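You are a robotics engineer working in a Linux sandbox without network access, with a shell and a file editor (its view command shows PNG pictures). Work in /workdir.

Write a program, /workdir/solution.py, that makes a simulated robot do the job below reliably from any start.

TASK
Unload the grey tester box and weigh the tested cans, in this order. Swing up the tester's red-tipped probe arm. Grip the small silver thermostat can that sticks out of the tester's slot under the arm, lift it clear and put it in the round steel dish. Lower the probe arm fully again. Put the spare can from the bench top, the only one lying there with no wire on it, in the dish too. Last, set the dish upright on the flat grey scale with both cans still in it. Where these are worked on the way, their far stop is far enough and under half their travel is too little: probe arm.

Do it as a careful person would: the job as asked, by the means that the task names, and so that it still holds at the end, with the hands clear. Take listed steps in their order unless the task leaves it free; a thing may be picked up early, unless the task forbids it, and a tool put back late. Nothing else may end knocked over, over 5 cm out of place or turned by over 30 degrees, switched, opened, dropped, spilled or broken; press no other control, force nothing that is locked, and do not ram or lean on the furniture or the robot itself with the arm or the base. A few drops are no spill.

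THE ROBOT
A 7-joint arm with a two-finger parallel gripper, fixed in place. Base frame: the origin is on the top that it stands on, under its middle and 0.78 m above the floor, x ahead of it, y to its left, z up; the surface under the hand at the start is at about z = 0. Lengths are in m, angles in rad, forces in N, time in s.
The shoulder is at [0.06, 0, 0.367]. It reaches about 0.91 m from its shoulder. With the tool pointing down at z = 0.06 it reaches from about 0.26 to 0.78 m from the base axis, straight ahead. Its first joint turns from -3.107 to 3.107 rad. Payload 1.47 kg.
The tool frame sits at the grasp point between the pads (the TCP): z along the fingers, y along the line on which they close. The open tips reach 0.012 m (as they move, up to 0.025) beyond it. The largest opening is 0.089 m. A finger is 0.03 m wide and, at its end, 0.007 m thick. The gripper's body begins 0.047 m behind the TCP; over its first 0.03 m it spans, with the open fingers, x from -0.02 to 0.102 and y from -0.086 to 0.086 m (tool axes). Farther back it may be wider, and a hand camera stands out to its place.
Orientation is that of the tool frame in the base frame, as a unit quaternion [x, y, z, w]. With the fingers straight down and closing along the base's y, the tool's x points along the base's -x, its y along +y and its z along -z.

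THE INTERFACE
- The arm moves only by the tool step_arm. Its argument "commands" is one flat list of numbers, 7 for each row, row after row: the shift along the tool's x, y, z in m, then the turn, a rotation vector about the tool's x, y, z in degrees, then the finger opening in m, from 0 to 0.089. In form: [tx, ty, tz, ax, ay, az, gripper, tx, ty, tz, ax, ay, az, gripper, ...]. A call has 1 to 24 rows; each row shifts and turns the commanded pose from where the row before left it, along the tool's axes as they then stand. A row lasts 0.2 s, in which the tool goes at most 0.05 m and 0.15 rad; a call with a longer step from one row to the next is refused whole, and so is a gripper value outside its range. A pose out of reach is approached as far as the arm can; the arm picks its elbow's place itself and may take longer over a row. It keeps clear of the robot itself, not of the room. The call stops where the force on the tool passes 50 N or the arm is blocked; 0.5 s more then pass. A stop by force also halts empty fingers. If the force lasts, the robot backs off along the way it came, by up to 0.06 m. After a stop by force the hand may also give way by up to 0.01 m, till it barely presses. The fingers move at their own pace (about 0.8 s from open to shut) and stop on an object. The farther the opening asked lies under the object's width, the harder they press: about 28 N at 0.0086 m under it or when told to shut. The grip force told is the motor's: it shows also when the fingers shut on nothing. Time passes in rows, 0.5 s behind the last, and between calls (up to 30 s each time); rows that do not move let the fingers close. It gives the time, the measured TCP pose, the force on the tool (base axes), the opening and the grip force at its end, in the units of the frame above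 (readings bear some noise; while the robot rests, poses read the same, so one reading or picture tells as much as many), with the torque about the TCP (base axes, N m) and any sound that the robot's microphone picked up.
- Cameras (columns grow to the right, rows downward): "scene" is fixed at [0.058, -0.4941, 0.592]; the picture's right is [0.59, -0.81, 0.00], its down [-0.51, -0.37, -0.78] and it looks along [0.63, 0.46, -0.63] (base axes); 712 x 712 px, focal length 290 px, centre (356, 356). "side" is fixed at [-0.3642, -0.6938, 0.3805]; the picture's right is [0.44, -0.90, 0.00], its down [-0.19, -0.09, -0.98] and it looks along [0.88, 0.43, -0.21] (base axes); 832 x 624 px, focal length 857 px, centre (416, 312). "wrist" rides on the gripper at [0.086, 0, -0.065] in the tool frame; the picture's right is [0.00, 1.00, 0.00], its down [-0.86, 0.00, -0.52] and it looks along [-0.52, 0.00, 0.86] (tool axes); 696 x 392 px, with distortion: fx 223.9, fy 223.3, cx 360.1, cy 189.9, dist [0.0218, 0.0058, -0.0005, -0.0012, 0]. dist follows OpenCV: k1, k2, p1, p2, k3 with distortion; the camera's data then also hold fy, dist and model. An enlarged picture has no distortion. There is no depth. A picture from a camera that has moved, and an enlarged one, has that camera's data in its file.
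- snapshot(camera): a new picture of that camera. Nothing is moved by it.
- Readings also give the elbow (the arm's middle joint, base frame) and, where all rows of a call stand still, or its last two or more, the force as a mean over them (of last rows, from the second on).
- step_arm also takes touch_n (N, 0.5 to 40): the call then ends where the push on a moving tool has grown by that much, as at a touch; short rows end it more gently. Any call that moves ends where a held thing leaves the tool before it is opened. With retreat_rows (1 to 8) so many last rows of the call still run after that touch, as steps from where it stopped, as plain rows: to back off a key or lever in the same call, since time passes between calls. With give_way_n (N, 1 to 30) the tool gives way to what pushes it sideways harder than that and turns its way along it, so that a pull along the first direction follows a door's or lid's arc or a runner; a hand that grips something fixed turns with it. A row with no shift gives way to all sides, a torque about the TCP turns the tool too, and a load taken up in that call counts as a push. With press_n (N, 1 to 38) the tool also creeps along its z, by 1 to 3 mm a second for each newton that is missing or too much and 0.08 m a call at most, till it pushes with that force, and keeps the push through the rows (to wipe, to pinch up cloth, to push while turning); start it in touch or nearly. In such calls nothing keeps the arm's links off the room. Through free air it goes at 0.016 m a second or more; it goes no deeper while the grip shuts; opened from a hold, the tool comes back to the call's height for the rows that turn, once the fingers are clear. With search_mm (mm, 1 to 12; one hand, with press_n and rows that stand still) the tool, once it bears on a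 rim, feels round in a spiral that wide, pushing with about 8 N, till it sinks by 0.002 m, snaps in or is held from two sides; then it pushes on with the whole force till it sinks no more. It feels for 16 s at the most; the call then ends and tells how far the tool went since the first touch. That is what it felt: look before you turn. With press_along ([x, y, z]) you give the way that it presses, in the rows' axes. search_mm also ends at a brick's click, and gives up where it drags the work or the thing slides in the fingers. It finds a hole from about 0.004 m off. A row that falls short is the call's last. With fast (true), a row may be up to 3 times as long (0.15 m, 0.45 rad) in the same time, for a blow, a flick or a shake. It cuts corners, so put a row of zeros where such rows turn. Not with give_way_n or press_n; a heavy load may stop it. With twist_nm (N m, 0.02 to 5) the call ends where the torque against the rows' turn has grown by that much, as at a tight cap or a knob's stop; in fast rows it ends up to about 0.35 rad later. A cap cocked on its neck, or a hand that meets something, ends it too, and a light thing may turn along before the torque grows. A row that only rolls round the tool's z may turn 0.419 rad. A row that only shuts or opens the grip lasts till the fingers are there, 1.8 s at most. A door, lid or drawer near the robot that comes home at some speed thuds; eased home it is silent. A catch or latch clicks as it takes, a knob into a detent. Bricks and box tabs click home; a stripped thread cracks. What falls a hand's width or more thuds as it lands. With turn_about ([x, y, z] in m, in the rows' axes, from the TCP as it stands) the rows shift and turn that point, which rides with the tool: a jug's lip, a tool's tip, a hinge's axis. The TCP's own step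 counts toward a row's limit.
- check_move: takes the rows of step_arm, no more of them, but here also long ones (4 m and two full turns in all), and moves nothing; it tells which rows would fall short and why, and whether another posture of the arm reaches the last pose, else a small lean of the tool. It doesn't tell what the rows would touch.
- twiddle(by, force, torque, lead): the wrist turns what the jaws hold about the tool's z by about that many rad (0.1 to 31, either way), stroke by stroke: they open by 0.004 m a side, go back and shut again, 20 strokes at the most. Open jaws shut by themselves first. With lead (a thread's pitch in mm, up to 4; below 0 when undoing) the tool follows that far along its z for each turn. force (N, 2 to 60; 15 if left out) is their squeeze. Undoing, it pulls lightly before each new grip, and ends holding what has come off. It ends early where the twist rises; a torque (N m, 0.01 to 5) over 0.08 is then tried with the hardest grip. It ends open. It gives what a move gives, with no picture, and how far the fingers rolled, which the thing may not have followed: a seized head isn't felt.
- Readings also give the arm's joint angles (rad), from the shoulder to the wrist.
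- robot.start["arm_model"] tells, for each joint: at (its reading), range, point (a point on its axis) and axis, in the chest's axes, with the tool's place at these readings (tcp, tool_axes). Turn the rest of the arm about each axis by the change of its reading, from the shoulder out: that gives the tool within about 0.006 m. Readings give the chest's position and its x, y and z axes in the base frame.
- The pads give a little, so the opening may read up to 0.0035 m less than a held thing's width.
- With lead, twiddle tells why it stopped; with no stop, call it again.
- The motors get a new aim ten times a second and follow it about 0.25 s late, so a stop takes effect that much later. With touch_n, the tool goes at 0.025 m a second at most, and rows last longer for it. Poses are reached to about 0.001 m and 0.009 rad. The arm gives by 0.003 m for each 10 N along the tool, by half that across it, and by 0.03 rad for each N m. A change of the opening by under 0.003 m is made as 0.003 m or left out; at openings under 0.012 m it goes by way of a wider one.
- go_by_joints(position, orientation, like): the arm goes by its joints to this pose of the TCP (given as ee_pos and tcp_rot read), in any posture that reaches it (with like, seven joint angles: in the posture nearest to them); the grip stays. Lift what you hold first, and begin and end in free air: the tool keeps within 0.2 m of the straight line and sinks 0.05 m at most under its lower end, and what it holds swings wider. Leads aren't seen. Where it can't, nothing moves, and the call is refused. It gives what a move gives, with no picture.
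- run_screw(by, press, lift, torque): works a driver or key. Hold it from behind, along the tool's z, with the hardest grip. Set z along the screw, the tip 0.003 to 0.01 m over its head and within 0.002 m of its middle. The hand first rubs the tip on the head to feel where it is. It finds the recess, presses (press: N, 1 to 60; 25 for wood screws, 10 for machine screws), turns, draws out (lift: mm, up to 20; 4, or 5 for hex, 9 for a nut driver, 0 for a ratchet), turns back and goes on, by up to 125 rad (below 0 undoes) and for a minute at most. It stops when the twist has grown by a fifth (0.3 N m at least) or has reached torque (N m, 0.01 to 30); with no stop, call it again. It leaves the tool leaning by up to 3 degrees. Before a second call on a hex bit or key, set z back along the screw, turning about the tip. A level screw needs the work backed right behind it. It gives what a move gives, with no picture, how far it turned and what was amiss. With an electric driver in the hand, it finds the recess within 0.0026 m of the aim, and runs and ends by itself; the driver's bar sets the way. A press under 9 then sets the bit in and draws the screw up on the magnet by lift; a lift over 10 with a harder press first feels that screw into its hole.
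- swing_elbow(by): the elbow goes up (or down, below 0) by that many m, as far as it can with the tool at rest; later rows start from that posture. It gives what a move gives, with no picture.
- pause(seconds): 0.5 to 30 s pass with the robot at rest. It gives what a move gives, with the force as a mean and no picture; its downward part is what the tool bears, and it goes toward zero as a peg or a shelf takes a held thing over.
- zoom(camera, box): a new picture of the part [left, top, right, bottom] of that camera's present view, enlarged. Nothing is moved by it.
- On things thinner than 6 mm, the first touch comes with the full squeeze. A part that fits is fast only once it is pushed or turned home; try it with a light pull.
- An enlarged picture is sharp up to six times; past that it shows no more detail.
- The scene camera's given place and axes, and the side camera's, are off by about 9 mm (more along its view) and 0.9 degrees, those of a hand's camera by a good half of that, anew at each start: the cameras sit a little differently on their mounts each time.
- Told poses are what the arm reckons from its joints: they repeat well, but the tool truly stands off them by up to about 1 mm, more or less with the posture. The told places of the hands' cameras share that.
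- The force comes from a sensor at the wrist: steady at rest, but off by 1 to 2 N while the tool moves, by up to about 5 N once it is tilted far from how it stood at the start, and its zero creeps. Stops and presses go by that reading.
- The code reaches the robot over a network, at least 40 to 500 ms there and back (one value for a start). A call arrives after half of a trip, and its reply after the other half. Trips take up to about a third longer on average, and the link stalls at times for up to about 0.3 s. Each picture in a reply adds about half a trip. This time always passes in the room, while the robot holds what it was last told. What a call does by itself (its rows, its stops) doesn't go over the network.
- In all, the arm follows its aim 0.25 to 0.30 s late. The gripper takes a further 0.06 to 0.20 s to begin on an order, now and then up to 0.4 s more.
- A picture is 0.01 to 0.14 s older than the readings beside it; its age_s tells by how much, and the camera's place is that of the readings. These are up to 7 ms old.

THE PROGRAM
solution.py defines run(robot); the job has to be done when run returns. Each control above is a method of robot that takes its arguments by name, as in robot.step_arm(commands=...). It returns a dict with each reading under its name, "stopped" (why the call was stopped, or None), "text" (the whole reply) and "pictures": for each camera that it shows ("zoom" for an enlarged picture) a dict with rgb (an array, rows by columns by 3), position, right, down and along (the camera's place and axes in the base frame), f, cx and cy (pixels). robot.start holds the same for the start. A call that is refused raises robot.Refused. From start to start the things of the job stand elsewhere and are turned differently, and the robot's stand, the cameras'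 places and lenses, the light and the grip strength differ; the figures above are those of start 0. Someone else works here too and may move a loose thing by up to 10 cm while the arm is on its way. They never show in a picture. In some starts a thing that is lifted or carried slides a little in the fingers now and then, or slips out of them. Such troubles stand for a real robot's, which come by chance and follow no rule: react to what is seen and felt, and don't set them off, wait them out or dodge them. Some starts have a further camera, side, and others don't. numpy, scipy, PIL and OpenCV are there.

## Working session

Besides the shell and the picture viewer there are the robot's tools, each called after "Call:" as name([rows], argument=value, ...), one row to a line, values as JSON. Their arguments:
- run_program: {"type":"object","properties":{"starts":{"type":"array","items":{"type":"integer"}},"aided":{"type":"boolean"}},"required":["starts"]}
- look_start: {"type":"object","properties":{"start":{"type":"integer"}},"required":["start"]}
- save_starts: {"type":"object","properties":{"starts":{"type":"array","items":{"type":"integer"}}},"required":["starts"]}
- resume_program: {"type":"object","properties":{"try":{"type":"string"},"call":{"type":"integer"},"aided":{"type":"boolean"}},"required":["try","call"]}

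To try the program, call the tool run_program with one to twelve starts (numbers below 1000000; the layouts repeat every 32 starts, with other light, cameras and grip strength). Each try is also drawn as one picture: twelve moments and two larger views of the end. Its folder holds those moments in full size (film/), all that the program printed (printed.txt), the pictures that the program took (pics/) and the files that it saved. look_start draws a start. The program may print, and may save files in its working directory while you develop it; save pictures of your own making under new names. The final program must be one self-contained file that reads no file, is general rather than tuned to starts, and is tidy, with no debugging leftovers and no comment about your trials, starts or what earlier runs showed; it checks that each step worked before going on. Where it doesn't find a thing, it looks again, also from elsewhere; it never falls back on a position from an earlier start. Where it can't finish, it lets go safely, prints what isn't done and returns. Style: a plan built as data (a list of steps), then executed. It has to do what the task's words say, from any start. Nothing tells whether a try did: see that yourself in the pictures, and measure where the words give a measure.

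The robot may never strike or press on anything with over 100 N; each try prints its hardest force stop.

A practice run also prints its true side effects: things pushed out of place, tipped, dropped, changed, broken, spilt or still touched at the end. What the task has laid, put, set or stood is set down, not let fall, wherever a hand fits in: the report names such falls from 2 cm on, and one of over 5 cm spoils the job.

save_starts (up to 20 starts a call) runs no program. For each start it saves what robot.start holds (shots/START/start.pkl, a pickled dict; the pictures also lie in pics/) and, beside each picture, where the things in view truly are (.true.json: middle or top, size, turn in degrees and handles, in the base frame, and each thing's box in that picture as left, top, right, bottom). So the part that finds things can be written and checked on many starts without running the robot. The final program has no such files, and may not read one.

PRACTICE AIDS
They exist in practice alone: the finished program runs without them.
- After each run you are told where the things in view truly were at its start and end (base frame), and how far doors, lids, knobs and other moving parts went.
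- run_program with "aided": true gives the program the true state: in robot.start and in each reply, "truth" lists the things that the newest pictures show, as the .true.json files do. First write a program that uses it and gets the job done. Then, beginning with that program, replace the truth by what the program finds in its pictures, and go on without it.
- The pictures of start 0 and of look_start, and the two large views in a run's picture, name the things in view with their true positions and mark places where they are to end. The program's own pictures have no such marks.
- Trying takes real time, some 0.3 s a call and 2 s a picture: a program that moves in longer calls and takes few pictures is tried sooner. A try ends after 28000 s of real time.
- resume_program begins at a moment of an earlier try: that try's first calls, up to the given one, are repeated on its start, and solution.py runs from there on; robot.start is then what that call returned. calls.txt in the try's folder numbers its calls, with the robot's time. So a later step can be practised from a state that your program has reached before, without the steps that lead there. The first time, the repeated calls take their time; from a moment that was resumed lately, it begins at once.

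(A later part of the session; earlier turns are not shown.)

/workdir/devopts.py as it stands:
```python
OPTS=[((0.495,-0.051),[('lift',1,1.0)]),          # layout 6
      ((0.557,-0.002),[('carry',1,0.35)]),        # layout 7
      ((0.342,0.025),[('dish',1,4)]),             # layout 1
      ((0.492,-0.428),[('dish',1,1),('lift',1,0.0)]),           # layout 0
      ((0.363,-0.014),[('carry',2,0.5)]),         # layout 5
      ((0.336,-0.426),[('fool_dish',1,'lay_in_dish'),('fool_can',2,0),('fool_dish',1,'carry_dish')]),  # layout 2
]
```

Call:
run_program(starts=[262,295,97,64,229,130], aided=true)

```text
start 262: the program ran to its end; ended at 754 s after 363 calls; force stops 0; side effects: spare can was dropped, not set down; thermostat can was let fall 10 cm into its place; picture: runs/021_start262/film.png
truly, at the start (base frame, m): probe arm middle [0.625, 0.195, 0.081], turned to -3.0 degrees (shut -3.0, open 100.0); thermostat can middle [0.615, 0.205, 0.06], turned 0.0 degrees; steel parts dish middle [0.495, -0.051, 0.021], turned -12.0 degrees; thermostat can middle [0.24, 0.046, 0.009], turned -61.0 degrees; counting scale pan top [0.729, 0.003, 0.018], turned 0.0 degrees; thermostat middle [0.259, 0.135, 0.009], turned 92.0 degrees; thermostat middle [0.226, 0.173, 0.009], turned 97.0 degrees; lead wire middle [0.025, 0.129, 0.002]; lead wire middle [-0.007, 0.159, 0.002]; lead wire middle [0.033, 0.195, 0.002]; thermostat middle [0.266, 0.209, 0.009], turned 91.0 degrees; thermostat middle [0.214, 0.243, 0.009], turned 99.0 degrees; sleeve middle [0.361, 0.173, 0.006], turned 104.0 degrees; sleeve middle [0.339, 0.197, 0.002], turned 62.0 degrees; thermostat middle [0.249, 0.277, 0.009], turned 82.0 degrees; lead wire middle [-0.019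, 0.232, 0.002]
truly, at the end (base frame, m): probe arm middle [0.625, 0.263, 0.132], turned to 100.0 degrees (shut -3.0, open 100.0); thermostat can middle [0.648, 0.354, 0.005], turned 44.0 degrees; steel parts dish middle [0.495, -0.051, 0.021], turned -12.0 degrees; thermostat can middle [0.24, 0.046, 0.009], turned -61.0 degrees; counting scale pan top [0.729, 0.003, 0.018], turned 0.0 degrees; top left small parts cabinet drawer middle [0.535, 0.475, 0.248], slid to 0.0 (shut 0.0, open 0.125); second left small parts cabinet drawer middle [0.535, 0.475, 0.175], slid to 0.0 (shut 0.0, open 0.125); top second small parts cabinet drawer middle [0.632, 0.475, 0.248], slid to 0.0 (shut 0.0, open 0.125); second second small parts cabinet drawer middle [0.632, 0.475, 0.175], slid to 0.0 (shut 0.0, open 0.125); third left small parts cabinet drawer middle [0.535, 0.475, 0.102], slid to 0.0 (shut 0.0, open 0.125); top third small parts cabinet drawer middle [0.729, 0.475, 0.248], slid to 0.0 (shut 0.0, open 0.125); thermostat can middle [0.729, 0.432, 0.167], turned -25.0 degrees; third second small parts cabinet drawer middle [0.632, 0.475, 0.102], slid to 0.0 (shut 0.0, open 0.125); sleeve middle [0.421, 0.212, 0.005], turned -92.0 degrees; sleeve middle [0.401, 0.243, 0.005], turned -94.0 degrees; sleeve middle [0.413, 0.214, 0.007], turned 37.0 degrees
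truly, parts that move: probe arm turns from -3 (shut) to 100 (open) degrees: -3 at the start, -3 to 100 on the way, 100 at the end; test key slides from 0 (shut) to 4 (open) mm: -0 at the start, -0 to -0 on the way, -0 at the end; tester power switch slides from 0 (shut) to 18 (open) mm: 0 at the start, 0 to 0 on the way, 0 at the end; top second small parts cabinet drawer slides from 0 (shut) to 125 (open) mm: 0 at the start, 0 to 0 on the way, 0 at the end; top left small parts cabinet drawer slides from 0 (shut) to 125 (open) mm: 0 at the start, 0 to 0 on the way, 0 at the end; top third small parts cabinet drawer slides from 0 (shut) to 125 (open) mm: 0 at the start, 0 to 0 on the way, 0 at the end; second second small parts cabinet drawer slides from 0 (shut) to 125 (open) mm: 0 at the start, 0 to 0 on the way, 0 at the end; second left small parts cabinet drawer slides from 0 (shut) to 125 (open) mm: 0 at the start, 0 to 0 on the way, 0 at the end
put the tester's can in the dish: it slipped out of the fingers
put the tester's can in the dish: no clear pose is in reach
put the tester's can in the dish: no clear pose is in reach
put the tester's can in the dish: no clear pose is in reach
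put the tester's can in the dish: no clear pose is in reach
put the tester's can in the dish: no clear pose is in reach
Not done: put the tester's can in the dish; lower the probe arm; put the spare can in the dish; set the dish on the scale

start 295: the program ran to its end; ended at 495 s after 315 calls; force stops 0; side effects: none; picture: runs/021_start295/film.png
truly, at the start (base frame, m): probe arm middle [0.575, 0.195, 0.081], turned to -3.0 degrees (shut -3.0, open 100.0); thermostat can middle [0.565, 0.205, 0.06], turned 0.0 degrees; steel parts dish middle [0.557, -0.002, 0.021], turned 101.0 degrees; thermostat can middle [0.31, -0.063, 0.009], turned -141.0 degrees; counting scale pan top [0.763, 0.003, 0.018], turned 0.0 degrees; top left small parts cabinet drawer middle [0.485, 0.475, 0.248], slid to 0.0 (shut 0.0, open 0.125); second left small parts cabinet drawer middle [0.485, 0.475, 0.175], slid to 0.0 (shut 0.0, open 0.125); sleeve middle [0.327, 0.235, 0.009], turned -29.0 degrees; sleeve middle [0.331, 0.197, 0.019], turned 17.0 degrees; sleeve middle [0.322, 0.218, 0.011], turned 113.0 degrees; sleeve middle [0.334, 0.243, 0.006], turned -92.0 degrees; green parts bin middle [0.3, 0.444, 0.063], turned 0.0 degrees; sleeve middle [0.351, 0.243, 0.005], turned -94.0 degrees; sleeve middle [0.324, 0.223, 0.006], turned -89.0 degrees; thermostat middle [0.199, 0.277, 0.009], turned 82.0 degrees; sleeve middle [0.317, 0.187, 0.008], turned -77.0 degrees
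truly, at the end (base frame, m): probe arm middle [0.575, 0.195, 0.081], turned to -3.0 degrees (shut -3.0, open 100.0); thermostat can middle [0.764, -0.014, 0.037], turned 163.0 degrees; steel parts dish middle [0.763, 0.002, 0.039], turned 99.0 degrees; thermostat can middle [0.763, 0.032, 0.041], turned -172.0 degrees; counting scale pan top [0.763, 0.003, 0.018], turned 0.0 degrees; tester power switch middle [0.68, 0.17, 0.058], slid to 0.0 (shut 0.0, open 0.018); counting scale middle [0.763, -0.015, 0.009], turned 0.0 degrees; test key middle [0.635, 0.18, 0.055], slid to -0.0 (shut 0.0, open 0.004); counting scale tare button middle [0.818, -0.101, 0.019], slid to -0.0 (shut 0.0, open 0.002); marker pen middle [0.843, 0.18, 0.009], turned 90.0 degrees; insulating tape middle [0.833, 0.31, 0.01], turned 0.0 degrees; thermostat can middle [0.679, 0.432, 0.167], turned -25.0 degrees; rubber stamp middle [1.06, 0.21, 0.159], turned 0.0 degrees; sleeve middle [0.371, 0.212, 0.005], turned -92.0 degrees; sleeve middle [0.363, 0.214, 0.007], turned 37.0 degrees; sleeve middle [0.331, 0.197, 0.019], turned 17.0 degrees
truly, parts that move: probe arm turns from -3 (shut) to 100 (open) degrees: -3 at the start, -3 to 100 on the way, -3 at the end; top left small parts cabinet drawer slides from 0 (shut) to 125 (open) mm: 0 at the start, 0 to 0 on the way, 0 at the end; second left small parts cabinet drawer slides from 0 (shut) to 125 (open) mm: 0 at the start, 0 to 0 on the way, 0 at the end; top second small parts cabinet drawer slides from 0 (shut) to 125 (open) mm: 0 at the start, 0 to 0 on the way, 0 at the end; test key slides from 0 (shut) to 4 (open) mm: -0 at the start, -0 to -0 on the way, -0 at the end; tester power switch slides from 0 (shut) to 18 (open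) mm: 0 at the start, 0 to 0 on the way, 0 at the end; top third small parts cabinet drawer slides from 0 (shut) to 125 (open) mm: 0 at the start, 0 to 0 on the way, 0 at the end; second second small parts cabinet drawer slides from 0 (shut) to 125 (open) mm: 0 at the start, 0 to 0 on the way, 0 at the end
put the tester's can in the dish: it slipped out of the fingers

start 97: the program ran to its end; ended at 383 s after 251 calls; force stops 0; side effects: none; picture: runs/021_start97/film.png
truly, at the start (base frame, m): probe arm middle [0.625, 0.245, 0.081], turned to -3.0 degrees (shut -3.0, open 100.0); thermostat can middle [0.615, 0.255, 0.06], turned 0.0 degrees; steel parts dish middle [0.342, 0.025, 0.021], turned 12.0 degrees; thermostat can middle [0.455, -0.079, 0.009], turned -87.0 degrees; counting scale pan top [0.738, 0.053, 0.018], turned 0.0 degrees; top left small parts cabinet drawer middle [0.535, 0.525, 0.248], slid to 0.0 (shut 0.0, open 0.125); second left small parts cabinet drawer middle [0.535, 0.525, 0.175], slid to 0.0 (shut 0.0, open 0.125); green parts bin middle [0.35, 0.494, 0.063], turned 0.0 degrees; top second small parts cabinet drawer middle [0.632, 0.525, 0.248], slid to 0.0 (shut 0.0, open 0.125); third left small parts cabinet drawer middle [0.535, 0.525, 0.102], slid to 0.0 (shut 0.0, open 0.125); sleeve middle [0.377, 0.285, 0.009], turned -29.0 degrees; sleeve middle [0.384, 0.293, 0.006], turned -92.0 degrees; sleeve middle [0.381, 0.247, 0.019], turned 17.0 degrees; sleeve middle [0.372, 0.268, 0.011], turned 113.0 degrees; sleeve middle [0.401, 0.293, 0.005], turned -94.0 degrees; sleeve middle [0.374, 0.273, 0.006], turned -89.0 degrees
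truly, at the end (base frame, m): probe arm middle [0.625, 0.245, 0.081], turned to -3.0 degrees (shut -3.0, open 100.0); thermostat can middle [0.76, -0.003, 0.041], turned 14.0 degrees; steel parts dish middle [0.745, 0.05, 0.039], turned 17.0 degrees; thermostat can middle [0.725, 0.0, 0.041], turned -22.0 degrees; counting scale pan top [0.738, 0.053, 0.018], turned 0.0 degrees; counting scale middle [0.738, 0.035, 0.009], turned 0.0 degrees; tester power switch middle [0.73, 0.22, 0.058], slid to 0.0 (shut 0.0, open 0.018); test key middle [0.685, 0.23, 0.055], slid to -0.0 (shut 0.0, open 0.004); counting scale tare button middle [0.794, -0.051, 0.019], slid to -0.0 (shut 0.0, open 0.002); marker pen middle [0.818, 0.23, 0.009], turned 90.0 degrees; sleeve middle [0.421, 0.262, 0.005], turned -92.0 degrees; insulating tape middle [0.808, 0.36, 0.01], turned 0.0 degrees; sleeve middle [0.413, 0.264, 0.007], turned 37.0 degrees; sleeve middle [0.381, 0.247, 0.019], turned 17.0 degrees; sleeve middle [0.367, 0.237, 0.008], turned -77.0 degrees; sleeve middle [0.361, 0.223, 0.006], turned 104.0 degrees
truly, parts that move: probe arm turns from -3 (shut) to 100 (open) degrees: -3 at the start, -3 to 100 on the way, -3 at the end; top left small parts cabinet drawer slides from 0 (shut) to 125 (open) mm: 0 at the start, 0 to 0 on the way, 0 at the end; second left small parts cabinet drawer slides from 0 (shut) to 125 (open) mm: 0 at the start, 0 to 0 on the way, 0 at the end; top second small parts cabinet drawer slides from 0 (shut) to 125 (open) mm: 0 at the start, 0 to 0 on the way, 0 at the end; third left small parts cabinet drawer slides from 0 (shut) to 125 (open) mm: 0 at the start, 0 to 0 on the way, 0 at the end; test key slides from 0 (shut) to 4 (open) mm: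 -0 at the start, -0 to -0 on the way, -0 at the end; tester power switch slides from 0 (shut) to 18 (open) mm: 0 at the start, 0 to 0 on the way, 0 at the end; top third small parts cabinet drawer slides from 0 (shut) to 125 (open) mm: 0 at the start, 0 to 0 on the way, 0 at the end

start 64: the program ran to its end; ended at 659 s after 501 calls; force stops 0; side effects: scale was pushed out of place; picture: runs/021_start64/film.png
truly, at the start (base frame, m): probe arm middle [0.651, -0.374, 0.081], turned to -3.0 degrees (shut -3.0, open 100.0); thermostat can middle [0.651, -0.36, 0.06], turned -45.0 degrees; steel parts dish middle [0.492, -0.428, 0.021], turned -127.0 degrees; thermostat can middle [0.248, -0.126, 0.009], turned -10.0 degrees; counting scale pan top [0.593, -0.588, 0.018], turned -45.0 degrees; thermostat middle [0.349, -0.158, 0.009], turned 47.0 degrees; thermostat middle [0.353, -0.108, 0.009], turned 52.0 degrees; sleeve middle [0.448, -0.203, 0.006], turned 59.0 degrees; sleeve middle [0.462, -0.198, 0.008], turned -122.0 degrees; sleeve middle [0.479, -0.201, 0.019], turned -28.0 degrees; sleeve middle [0.45, -0.171, 0.002], turned 17.0 degrees; thermostat middle [0.407, -0.111, 0.009], turned 46.0 degrees; sleeve middle [0.468, -0.179, 0.002], turned -156.0 degrees; sleeve middle [0.488, -0.18, 0.011], turned 68.0 degrees
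truly, at the end (base frame, m): probe arm middle [0.651, -0.374, 0.081], turned to -3.0 degrees (shut -3.0, open 100.0); thermostat can middle [0.569, -0.643, 0.023], turned -23.0 degrees; steel parts dish middle [0.59, -0.593, 0.021], turned -130.0 degrees; thermostat can middle [0.6, -0.641, 0.019], turned 12.0 degrees; counting scale pan top [0.657, -0.728, 0.018], turned -66.0 degrees; test key middle [0.683, -0.428, 0.055], slid to -0.0 (shut 0.0, open 0.004); tester power switch middle [0.707, -0.466, 0.058], slid to 0.0 (shut 0.0, open 0.018); marker pen middle [0.774, -0.519, 0.009], turned 45.0 degrees; counting scale middle [0.64, -0.735, 0.009], turned -66.0 degrees; sleeve middle [0.518, -0.218, 0.005], turned -137.0 degrees; sleeve middle [0.514, -0.211, 0.007], turned -8.0 degrees; counting scale tare button middle [0.584, -0.82, 0.019], slid to -0.0 (shut 0.0, open 0.002); sleeve middle [0.479, -0.201, 0.019], turned -28.0 degrees; sleeve middle [0.462, -0.198, 0.008], turned -122.0 degrees; sleeve middle [0.448, -0.203, 0.006], turned 59.0 degrees; sleeve middle [0.526, -0.182, 0.005], turned -139.0 degrees
truly, parts that move: probe arm turns from -3 (shut) to 100 (open) degrees: -3 at the start, -3 to 100 on the way, -3 at the end; top left small parts cabinet drawer slides from 0 (shut) to 125 (open) mm: 0 at the start, 0 to 0 on the way, 0 at the end; second left small parts cabinet drawer slides from 0 (shut) to 125 (open) mm: 0 at the start, 0 to 0 on the way, 0 at the end; top second small parts cabinet drawer slides from 0 (shut) to 125 (open) mm: 0 at the start, 0 to 0 on the way, 0 at the end; test key slides from 0 (shut) to 4 (open) mm: -0 at the start, -0 to -0 on the way, -0 at the end; top third small parts cabinet drawer slides from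 0 (shut) to 125 (open) mm: 0 at the start, 0 to 0 on the way, 0 at the end; second second small parts cabinet drawer slides from 0 (shut) to 125 (open) mm: 0 at the start, 0 to 0 on the way, 0 at the end; tester power switch slides from 0 (shut) to 18 (open) mm: 0 at the start, 0 to 0 on the way, 0 at the end
put the tester's can in the dish: it slipped out of the fingers
set the dish on the scale: the dish is not on the middle of the scale
set the dish on the scale: no clear pose is in reach
set the dish on the scale: no clear pose is in reach
set the dish on the scale: no clear pose is in reach
set the dish on the scale: no clear pose is in reach
set the dish on the scale: no clear pose is in reach
Not done: set the dish on the scale

start 229: the program ran to its end; ended at 313 s after 232 calls; force stops 0; side effects: thermostat can was let fall 4 cm into its place; picture: runs/021_start229/film.png
truly, at the start (base frame, m): probe arm middle [0.525, 0.195, 0.081], turned to -3.0 degrees (shut -3.0, open 100.0); thermostat can middle [0.506, 0.232, 0.059], turned -162.0 degrees; steel parts dish middle [0.363, -0.014, 0.021], turned 117.0 degrees; thermostat can middle [0.336, 0.114, 0.009], turned 91.0 degrees; counting scale pan top [0.67, -0.051, 0.018], turned 0.0 degrees; test key middle [0.585, 0.18, 0.055], slid to -0.0 (shut 0.0, open 0.004); top left small parts cabinet drawer middle [0.435, 0.475, 0.248], slid to 0.0 (shut 0.0, open 0.125); sleeve middle [0.281, 0.197, 0.019], turned 17.0 degrees; tester power switch middle [0.63, 0.17, 0.058], slid to 0.0 (shut 0.0, open 0.018); sleeve middle [0.321, 0.212, 0.005], turned -92.0 degrees; sleeve middle [0.313, 0.214, 0.007], turned 37.0 degrees; top second small parts cabinet drawer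 middle [0.532, 0.475, 0.248], slid to 0.0 (shut 0.0, open 0.125); sleeve middle [0.267, 0.187, 0.008], turned -77.0 degrees; sleeve middle [0.272, 0.218, 0.011], turned 113.0 degrees; sleeve middle [0.301, 0.243, 0.005], turned -94.0 degrees; second left small parts cabinet drawer middle [0.435, 0.475, 0.175], slid to 0.0 (shut 0.0, open 0.125)
truly, at the end (base frame, m): probe arm middle [0.525, 0.195, 0.081], turned to -3.0 degrees (shut -3.0, open 100.0); thermostat can middle [0.67, -0.034, 0.041], turned -162.0 degrees; steel parts dish middle [0.67, -0.05, 0.039], turned 118.0 degrees; thermostat can middle [0.677, -0.009, 0.037], turned 79.0 degrees; counting scale pan top [0.67, -0.051, 0.018], turned 0.0 degrees; counting scale middle [0.67, -0.069, 0.009], turned 0.0 degrees; tester power switch middle [0.63, 0.17, 0.058], slid to 0.0 (shut 0.0, open 0.018); test key middle [0.585, 0.18, 0.055], slid to -0.0 (shut 0.0, open 0.004); counting scale tare button middle [0.725, -0.155, 0.019], slid to -0.0 (shut 0.0, open 0.002); marker pen middle [0.75, 0.126, 0.009], turned 90.0 degrees; insulating tape middle [0.74, 0.256, 0.01], turned 0.0 degrees; sleeve middle [0.321, 0.212, 0.005], turned -92.0 degrees; sleeve middle [0.313, 0.214, 0.007], turned 37.0 degrees; sleeve middle [0.281, 0.197, 0.019], turned 17.0 degrees; sleeve middle [0.267, 0.187, 0.008], turned -77.0 degrees; sleeve middle [0.261, 0.173, 0.006], turned 104.0 degrees
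truly, parts that move: probe arm turns from -3 (shut) to 100 (open) degrees: -3 at the start, -3 to 100 on the way, -3 at the end; test key slides from 0 (shut) to 4 (open) mm: -0 at the start, -0 to -0 on the way, -0 at the end; top left small parts cabinet drawer slides from 0 (shut) to 125 (open) mm: 0 at the start, 0 to 0 on the way, 0 at the end; tester power switch slides from 0 (shut) to 18 (open) mm: 0 at the start, 0 to 0 on the way, 0 at the end; top second small parts cabinet drawer slides from 0 (shut) to 125 (open) mm: 0 at the start, 0 to 0 on the way, 0 at the end; second left small parts cabinet drawer slides from 0 (shut) to 125 (open) mm: 0 at the start, 0 to 0 on the way, 0 at the end; top third small parts cabinet drawer slides from 0 (shut) to 125 (open) mm: 0 at the start, 0 to 0 on the way, 0 at the end; second second small parts cabinet drawer slides from 0 (shut) to 125 (open) mm: 0 at the start, 0 to 0 on the way, 0 at the end
put the spare can in the dish: it slipped out of the fingers

start 130: the program ran to its end; ended at 453 s after 336 calls; force stops 0; side effects: none; picture: runs/021_start130/film.png
truly, at the start (base frame, m): probe arm middle [0.58, -0.304, 0.081], turned to -3.0 degrees (shut -3.0, open 100.0); thermostat can middle [0.58, -0.29, 0.06], turned -45.0 degrees; steel parts dish middle [0.336, -0.426, 0.021], turned -45.0 degrees; thermostat can middle [0.178, -0.165, 0.009], turned -18.0 degrees; counting scale pan top [0.511, -0.506, 0.018], turned -45.0 degrees; green parts bin middle [0.561, 0.067, 0.063], turned -45.0 degrees; top left small parts cabinet drawer middle [0.714, -0.042, 0.248], slid to 0.0 (shut 0.0, open 0.125); red parts bin middle [0.413, 0.215, 0.063], turned -45.0 degrees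; thermostat middle [0.372, 0.02, 0.009], turned 37.0 degrees; second left small parts cabinet drawer middle [0.714, -0.042, 0.175], slid to 0.0 (shut 0.0, open 0.125); thermostat middle [0.323, 0.02, 0.009], turned 54.0 degrees; thermostat middle [0.336, -0.04, 0.009], turned 46.0 degrees; sleeve middle [0.433, -0.1, 0.009], turned -74.0 degrees; sleeve middle [0.443, -0.1, 0.006], turned -137.0 degrees; third left small parts cabinet drawer middle [0.714, -0.042, 0.102], slid to 0.0 (shut 0.0, open 0.125); sleeve middle [0.417, -0.109, 0.011], turned 68.0 degrees
truly, at the end (base frame, m): probe arm middle [0.58, -0.304, 0.081], turned to -3.0 degrees (shut -3.0, open 100.0); thermostat can middle [0.522, -0.494, 0.041], turned -46.0 degrees; steel parts dish middle [0.508, -0.507, 0.039], turned -46.0 degrees; thermostat can middle [0.488, -0.527, 0.041], turned -18.0 degrees; counting scale pan top [0.511, -0.506, 0.018], turned -45.0 degrees; counting scale middle [0.498, -0.519, 0.009], turned -45.0 degrees; test key middle [0.612, -0.357, 0.055], slid to -0.0 (shut 0.0, open 0.004); tester power switch middle [0.637, -0.396, 0.058], slid to 0.0 (shut 0.0, open 0.018); counting scale tare button middle [0.476, -0.619, 0.019], slid to -0.0 (shut 0.0, open 0.002); marker pen middle [0.692, -0.437, 0.009], turned 45.0 degrees; sleeve middle [0.448, -0.147, 0.005], turned -137.0 degrees; sleeve middle [0.444, -0.14, 0.007], turned -8.0 degrees; sleeve middle [0.409, -0.13, 0.019], turned -28.0 degrees; insulating tape middle [0.777, -0.338, 0.01], turned -45.0 degrees; sleeve middle [0.391, -0.127, 0.008], turned -122.0 degrees; sleeve middle [0.378, -0.133, 0.006], turned 59.0 degrees
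truly, parts that move: probe arm turns from -3 (shut) to 100 (open) degrees: -3 at the start, -3 to 100 on the way, -3 at the end; top left small parts cabinet drawer slides from 0 (shut) to 125 (open) mm: 0 at the start, 0 to 0 on the way, 0 at the end; second left small parts cabinet drawer slides from 0 (shut) to 125 (open) mm: 0 at the start, 0 to 0 on the way, 0 at the end; third left small parts cabinet drawer slides from 0 (shut) to 125 (open) mm: 0 at the start, 0 to 0 on the way, 0 at the end; top second small parts cabinet drawer slides from 0 (shut) to 125 (open) mm: 0 at the start, 0 to 0 on the way, 0 at the end; second second small parts cabinet drawer slides from 0 (shut) to 125 (open) mm: 0 at the start, 0 to 0 on the way, 0 at the end; top third small parts cabinet drawer slides from 0 (shut) to 125 (open) mm: 0 at the start, 0 to 0 on the way, 0 at the end; second third small parts cabinet drawer slides from 0 (shut) to 125 (open) mm: 0 at the start, 0 to 0 on the way, 0 at the end
put the spare can in the dish: the can is no longer where it was seen
set the dish on the scale: the dish is no longer where it was seen
```

```bash
cd /workdir; grep -n -A32 "approach carry_dish" runs/021_start64/log.txt | cut -c1-200 | head -48; echo; grep -A16 "approach carry_dish" runs/021_start97/log.txt | cut -c1-200 | head -24
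```

```text
117:  > approach carry_dish 0 lean/roll [-20.0,-13.0,33.0] q [-0.5,0.5,-0.1,2.1,-0.9,0.4,0.2]
118-  > 292 dish_shift [-0.8,-2.9,0.0]
119-293 t438.5 f/move/carry_dish [492.3,-344.0,73.3] F [0.3,-0.4,-0.3] T [0.04,0.05,-0.05] g 0.0296  
120-294 t441.5 f/feel/carry_dish [491.3,-357.6,42.2] F [0.3,-0.5,-0.3] T [0.04,0.05,-0.05] g 0.0296  
121-295 t443.5 f/grip/take [492.2,-356.8,41.9] F [0.6,-0.3,-0.4] T [0.25,0.09,-0.07] g 0.004  
122-296 t444.3 f/take/carry_dish [492.7,-356.4,41.7] F [0.2,-0.1,-0.5] T [0.21,0.04,-0.04] g 0.004  
123-297 t447.1 f/carry_dish/weigh_dish [492.7,-353.7,91.4] F [-0.1,-0.5,-3.9] T [0.27,0.02,-0.04] g 0.004  
124-298 t448.1 f/carry_dish/weigh_dish [509.3,-380.4,92.2] F [0.2,0.1,-3.4] T [0.2,0.04,-0.05] g 0.004  
125-DEV DROP at [509.3,-380.4,92.2]
126-299 t449.1 drop/f/carry_dish [510.2,-380.4,93.0] F [0.6,2.2,0.1] T [0.06,0.03,-0.03] g 0.0164  
127-300 t451.3 drop/f/carry_dish [509.0,-380.6,92.5] F [0.3,-0.3,-0.3] T [0.24,0.05,-0.05] g 0.0052  
128-301 t454.1 f/carry_dish/weigh_dish [591.9,-513.7,92.9] F [-0.7,3.1,-1.8] T [0.23,0.06,-0.13] g 0.0048  
129-302 ELBOW [0.2772,-0.1929,0.4309]
130-302 t457.4 f/feel/carry_dish [593.5,-515.0,60.2] F [-0.7,3.2,0.3] T [0.13,-0.08,-0.07] g 0.0032  
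131-303 ELBOW [0.278,-0.1921,0.4299]
132-303 t459.5 f/grip/let_go [592.0,-514.4,56.4] F [0.4,-0.4,-0.5] T [0.04,0.05,-0.06] g 0.026  
133-304 t461.3 f/move/carry_dish [592.3,-486.0,120.9] F [0.0,-0.4,-0.5] T [0.02,0.01,-0.03] g 0.026  
134-  > 313 inspect_scale (False,'[579.9,-601.0,0.0] 135 h0.018 s1.02','true [0.64,-0.735,0.009] -66.0 tilt 0 err 146.8')
135-  > 329 inspect_scale (False,'[579.9,-601.0,0.0] 135 h0.018 s1.02','true [0.64,-0.735,0.009] -66.0 tilt 0 err 146.8')
136-  > 337 inspect_scale (False,'[579.9,-601.0,0.0] 135 h0.018 s1.02','')
137-  > 366 inspect_scale (False,'[579.9,-601.0,0.0] 135 h0.018 s1.02','true [0.64,-0.735,0.009] -66.0 tilt 0 err 146.8')
138-371 POSTURE [-0.39,0.0,-0.0,2.19,-0.13,0.73,0.05] [-0.574,0.002,0.182,2.194,-0.14,0.733,0.059]
139-  > 374 inspect_scale (False,'[579.9,-601.0,0.0] 135 h0.018 s1.02','')
140-  > 382 inspect_scale (False,'[579.9,-601.0,0.0] 135 h0.018 s1.02','')
141-395 REFUSED go_by_joints ['swing','cross_to','approach','approach','look_from'] it found no way there; nothing moved
142-  > 412 inspect_scale (True,'[640.1,-735.9,0.0] 114 h0.018 s0.87','true [0.64,-0.735,0.009] -66.0 tilt 0 err 0.9')
143-  > 420 count_cans ['[600.6,-642.8,14.0] 12 h0.009 s0.87','[569.6,-644.2,14.0] 158 h0.018 s0.83']
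144-  > 420 inspect_dish (True,'[588.6,-592.8,0.0] 0 h0.042 s0.71','true [0.59,-0.593,0.021] -130.0 tilt 0 err 1.4')
145-## set the dish on the scale: the dish is not on the middle of the scale
146-  > 428 inspect_scale (True,'[640.0,-735.8,0.0] 114 h0.018 s0.87','true [0.64,-0.735,0.009] -66.0 tilt 0 err 0.8')
147-  > 436 count_cans ['[568.8,-644.4,14.0] 157 h0.018 s0.93','[600.4,-642.6,14.0] 12 h0.009 s0.87']
148-  > 436 inspect_dish (True,'[588.2,-592.8,0.0] 0 h0.042 s0.69','true [0.59,-0.593,0.021] -130.0 tilt 0 err 1.8')
149-## set the dish on the scale: no clear pose is in reach

  > approach carry_dish 0 lean/roll [-24.0,3.0,-6.0] q [0.5,0.1,0.1,2.7,-0.7,0.6,1.0]
  > 219 dish_shift [-2.5,-2.7,0.0]
220 t333.4 f/move/carry_dish [318.5,105.7,72.8] F [-0.1,-0.4,0.5] T [0.06,0.0,0.0] g 0.0295  
221 t336.5 f/feel/carry_dish [322.1,92.4,42.4] F [0.3,-0.2,0.7] T [0.05,0.04,-0.02] g 0.0295  
222 t338.6 f/grip/take [321.8,92.3,42.3] F [0.1,-0.3,0.5] T [0.26,0.09,-0.01] g 0.0048  
223 t339.6 f/take/carry_dish [321.8,92.3,42.2] F [0.1,-0.4,0.5] T [0.28,0.09,-0.01] g 0.0048  
224 t342.5 f/carry_dish/weigh_dish [325.0,94.3,92.1] F [0.0,-0.5,-2.7] T [0.28,0.07,0.0] g 0.0048  
225 t346.4 f/carry_dish/weigh_dish [587.8,114.8,90.3] F [-0.1,-0.6,-2.4] T [0.31,0.06,0.01] g 0.0048  
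DEV DROP at [587.8,114.8,90.3]
226 t347.7 drop/f/carry_dish [588.1,115.3,92.1] F [-0.6,1.7,0.9] T [0.09,0.01,-0.03] g 0.0173  
227 t350.1 drop/f/carry_dish [587.6,113.8,91.0] F [-0.9,-0.9,0.7] T [0.28,0.1,-0.07] g 0.0048  
228 t355.6 f/carry_dish/weigh_dish [620.3,117.0,90.0] F [-0.9,-0.2,0.8] T [0.21,0.04,-0.03] g 0.004  
229 t357.6 f/carry_dish/weigh_dish [719.5,124.0,89.7] F [-0.6,-0.1,0.3] T [0.18,0.08,-0.04] g 0.004  
230 t360.3 f/feel/carry_dish [720.5,126.9,73.4] F [0.5,-0.7,1.8] T [0.1,0.1,0.02] g 0.0029 stopped in row 10: the force on the tool changed by as much as was ask 
231 t361.9 f/feel/carry_dish [720.4,128.0,72.2] F [1.1,-1.2,1.4] T [0.02,0.01,0.04] g 0.0029 stopped in row 4: the force on the tool changed by as much as was aske 
232 t364.0 f/grip/let_go [719.4,126.5,70.3] F [0.3,-0.4,0.7] T [0.06,0.05,-0.02] g 0.026  
233 t365.7 f/move/carry_dish [711.7,154.3,134.5] F [0.3,-0.5,0.5] T [0.06,0.05,-0.03] g 0.026  
```

```bash
cd /workdir && grep -n -B3 -A22 "DEV DROP" runs/021_start262/log.txt | cut -c1-200 | head -40
```

```text
31-95 t133.9 draw_up/f/pick_can [603.1,204.9,93.4] F [0.0,0.2,-0.2] T [-0.02,-0.01,-0.01] g 0.0094  
32-96 t135.3 draw_up/f/pick_can [602.0,204.9,116.7] F [0.1,-0.3,-0.4] T [0.05,-0.01,0.03] g 0.0094  
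33-97 t136.4 move/f/pick_can [587.4,205.1,143.4] F [0.2,-0.3,-0.1] T [0.05,0.04,0.05] g 0.0094  
34:DEV DROP at [587.4,205.1,143.4]
35-98 t137.4 drop/f/pick_can [587.3,205.2,143.3] F [0.3,-0.2,0.0] T [0.03,0.06,0.03] g 0.0207  
36-99 t138.9 drop/f/pick_can [587.3,205.2,143.2] F [0.3,-0.2,0.1] T [0.03,0.06,0.03] g 0.0  
37-## put the tester's can in the dish: it slipped out of the fingers
38-100 t140.1 grip/stand_clear [587.3,205.2,143.2] F [0.3,-0.3,0.1] T [0.05,0.06,0.05] g 0.03  
39-101 t141.8 stand_clear [547.3,204.9,212.6] F [0.2,-0.1,-0.2] T [0.01,0.02,0.02] g 0.03  
40-  > 131 count_cans []
41-  > 131 inspect_dish (True,'[494.7,-50.1,0.0] 0 h0.042 s0.90','true [0.495,-0.051,0.021] -12.0 tilt 0 err 0.9')
42-  > 139 inspect_cans ([],None)
43-144 POSTURE [0.44,-0.04,0.02,2.17,-0.14,0.8,0.14] [0.291,-0.037,0.168,2.171,-0.129,0.805,0.138]
44-  > 147 bare_cans ['[649.4,354.3,0.0] 44 h0.009 s0.81','[649.8,301.5,0.0] 94 h0.009 s0.77','[662.7,300.6,0.0] 90 h0.018 s0.69','[632.5,197.0,50.5] 89 h0.018 s0.59']
45-  > 155 inspect_cans (['[648.2,354.7,0.0] 43 h0.009 s0.87'],'true [0.648,0.354,0.005] 44.0 tilt 90 err 0.8')
46-## put the tester's can in the dish: no clear pose is in reach
47-  > 183 count_cans []
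48-  > 183 inspect_dish (True,'[494.8,-49.9,0.0] 0 h0.042 s0.89','true [0.495,-0.051,0.021] -12.0 tilt 0 err 1.2')
49-  > 191 inspect_cans ([],None)
50-196 POSTURE [0.44,-0.04,0.02,2.17,-0.14,0.8,0.14] [0.278,-0.037,0.178,2.173,-0.126,0.798,0.133]
51-  > 199 bare_cans ['[649.3,354.1,0.0] 43 h0.009 s0.80','[649.8,301.5,0.0] 94 h0.009 s0.77','[662.7,300.5,0.0] 90 h0.018 s0.70','[632.7,196.7,50.5] 89 h0.018 s0.59']
52-  > 207 inspect_cans (['[648.1,354.5,0.0] 43 h0.009 s0.80'],'true [0.648,0.354,0.005] 44.0 tilt 90 err 0.5')
53-## put the tester's can in the dish: no clear pose is in reach
54-  > 235 count_cans []
55-  > 235 inspect_dish (True,'[494.8,-50.1,0.0] 0 h0.042 s0.89','true [0.495,-0.051,0.021] -12.0 tilt 0 err 0.9')
56-  > 243 inspect_cans ([],None)
```

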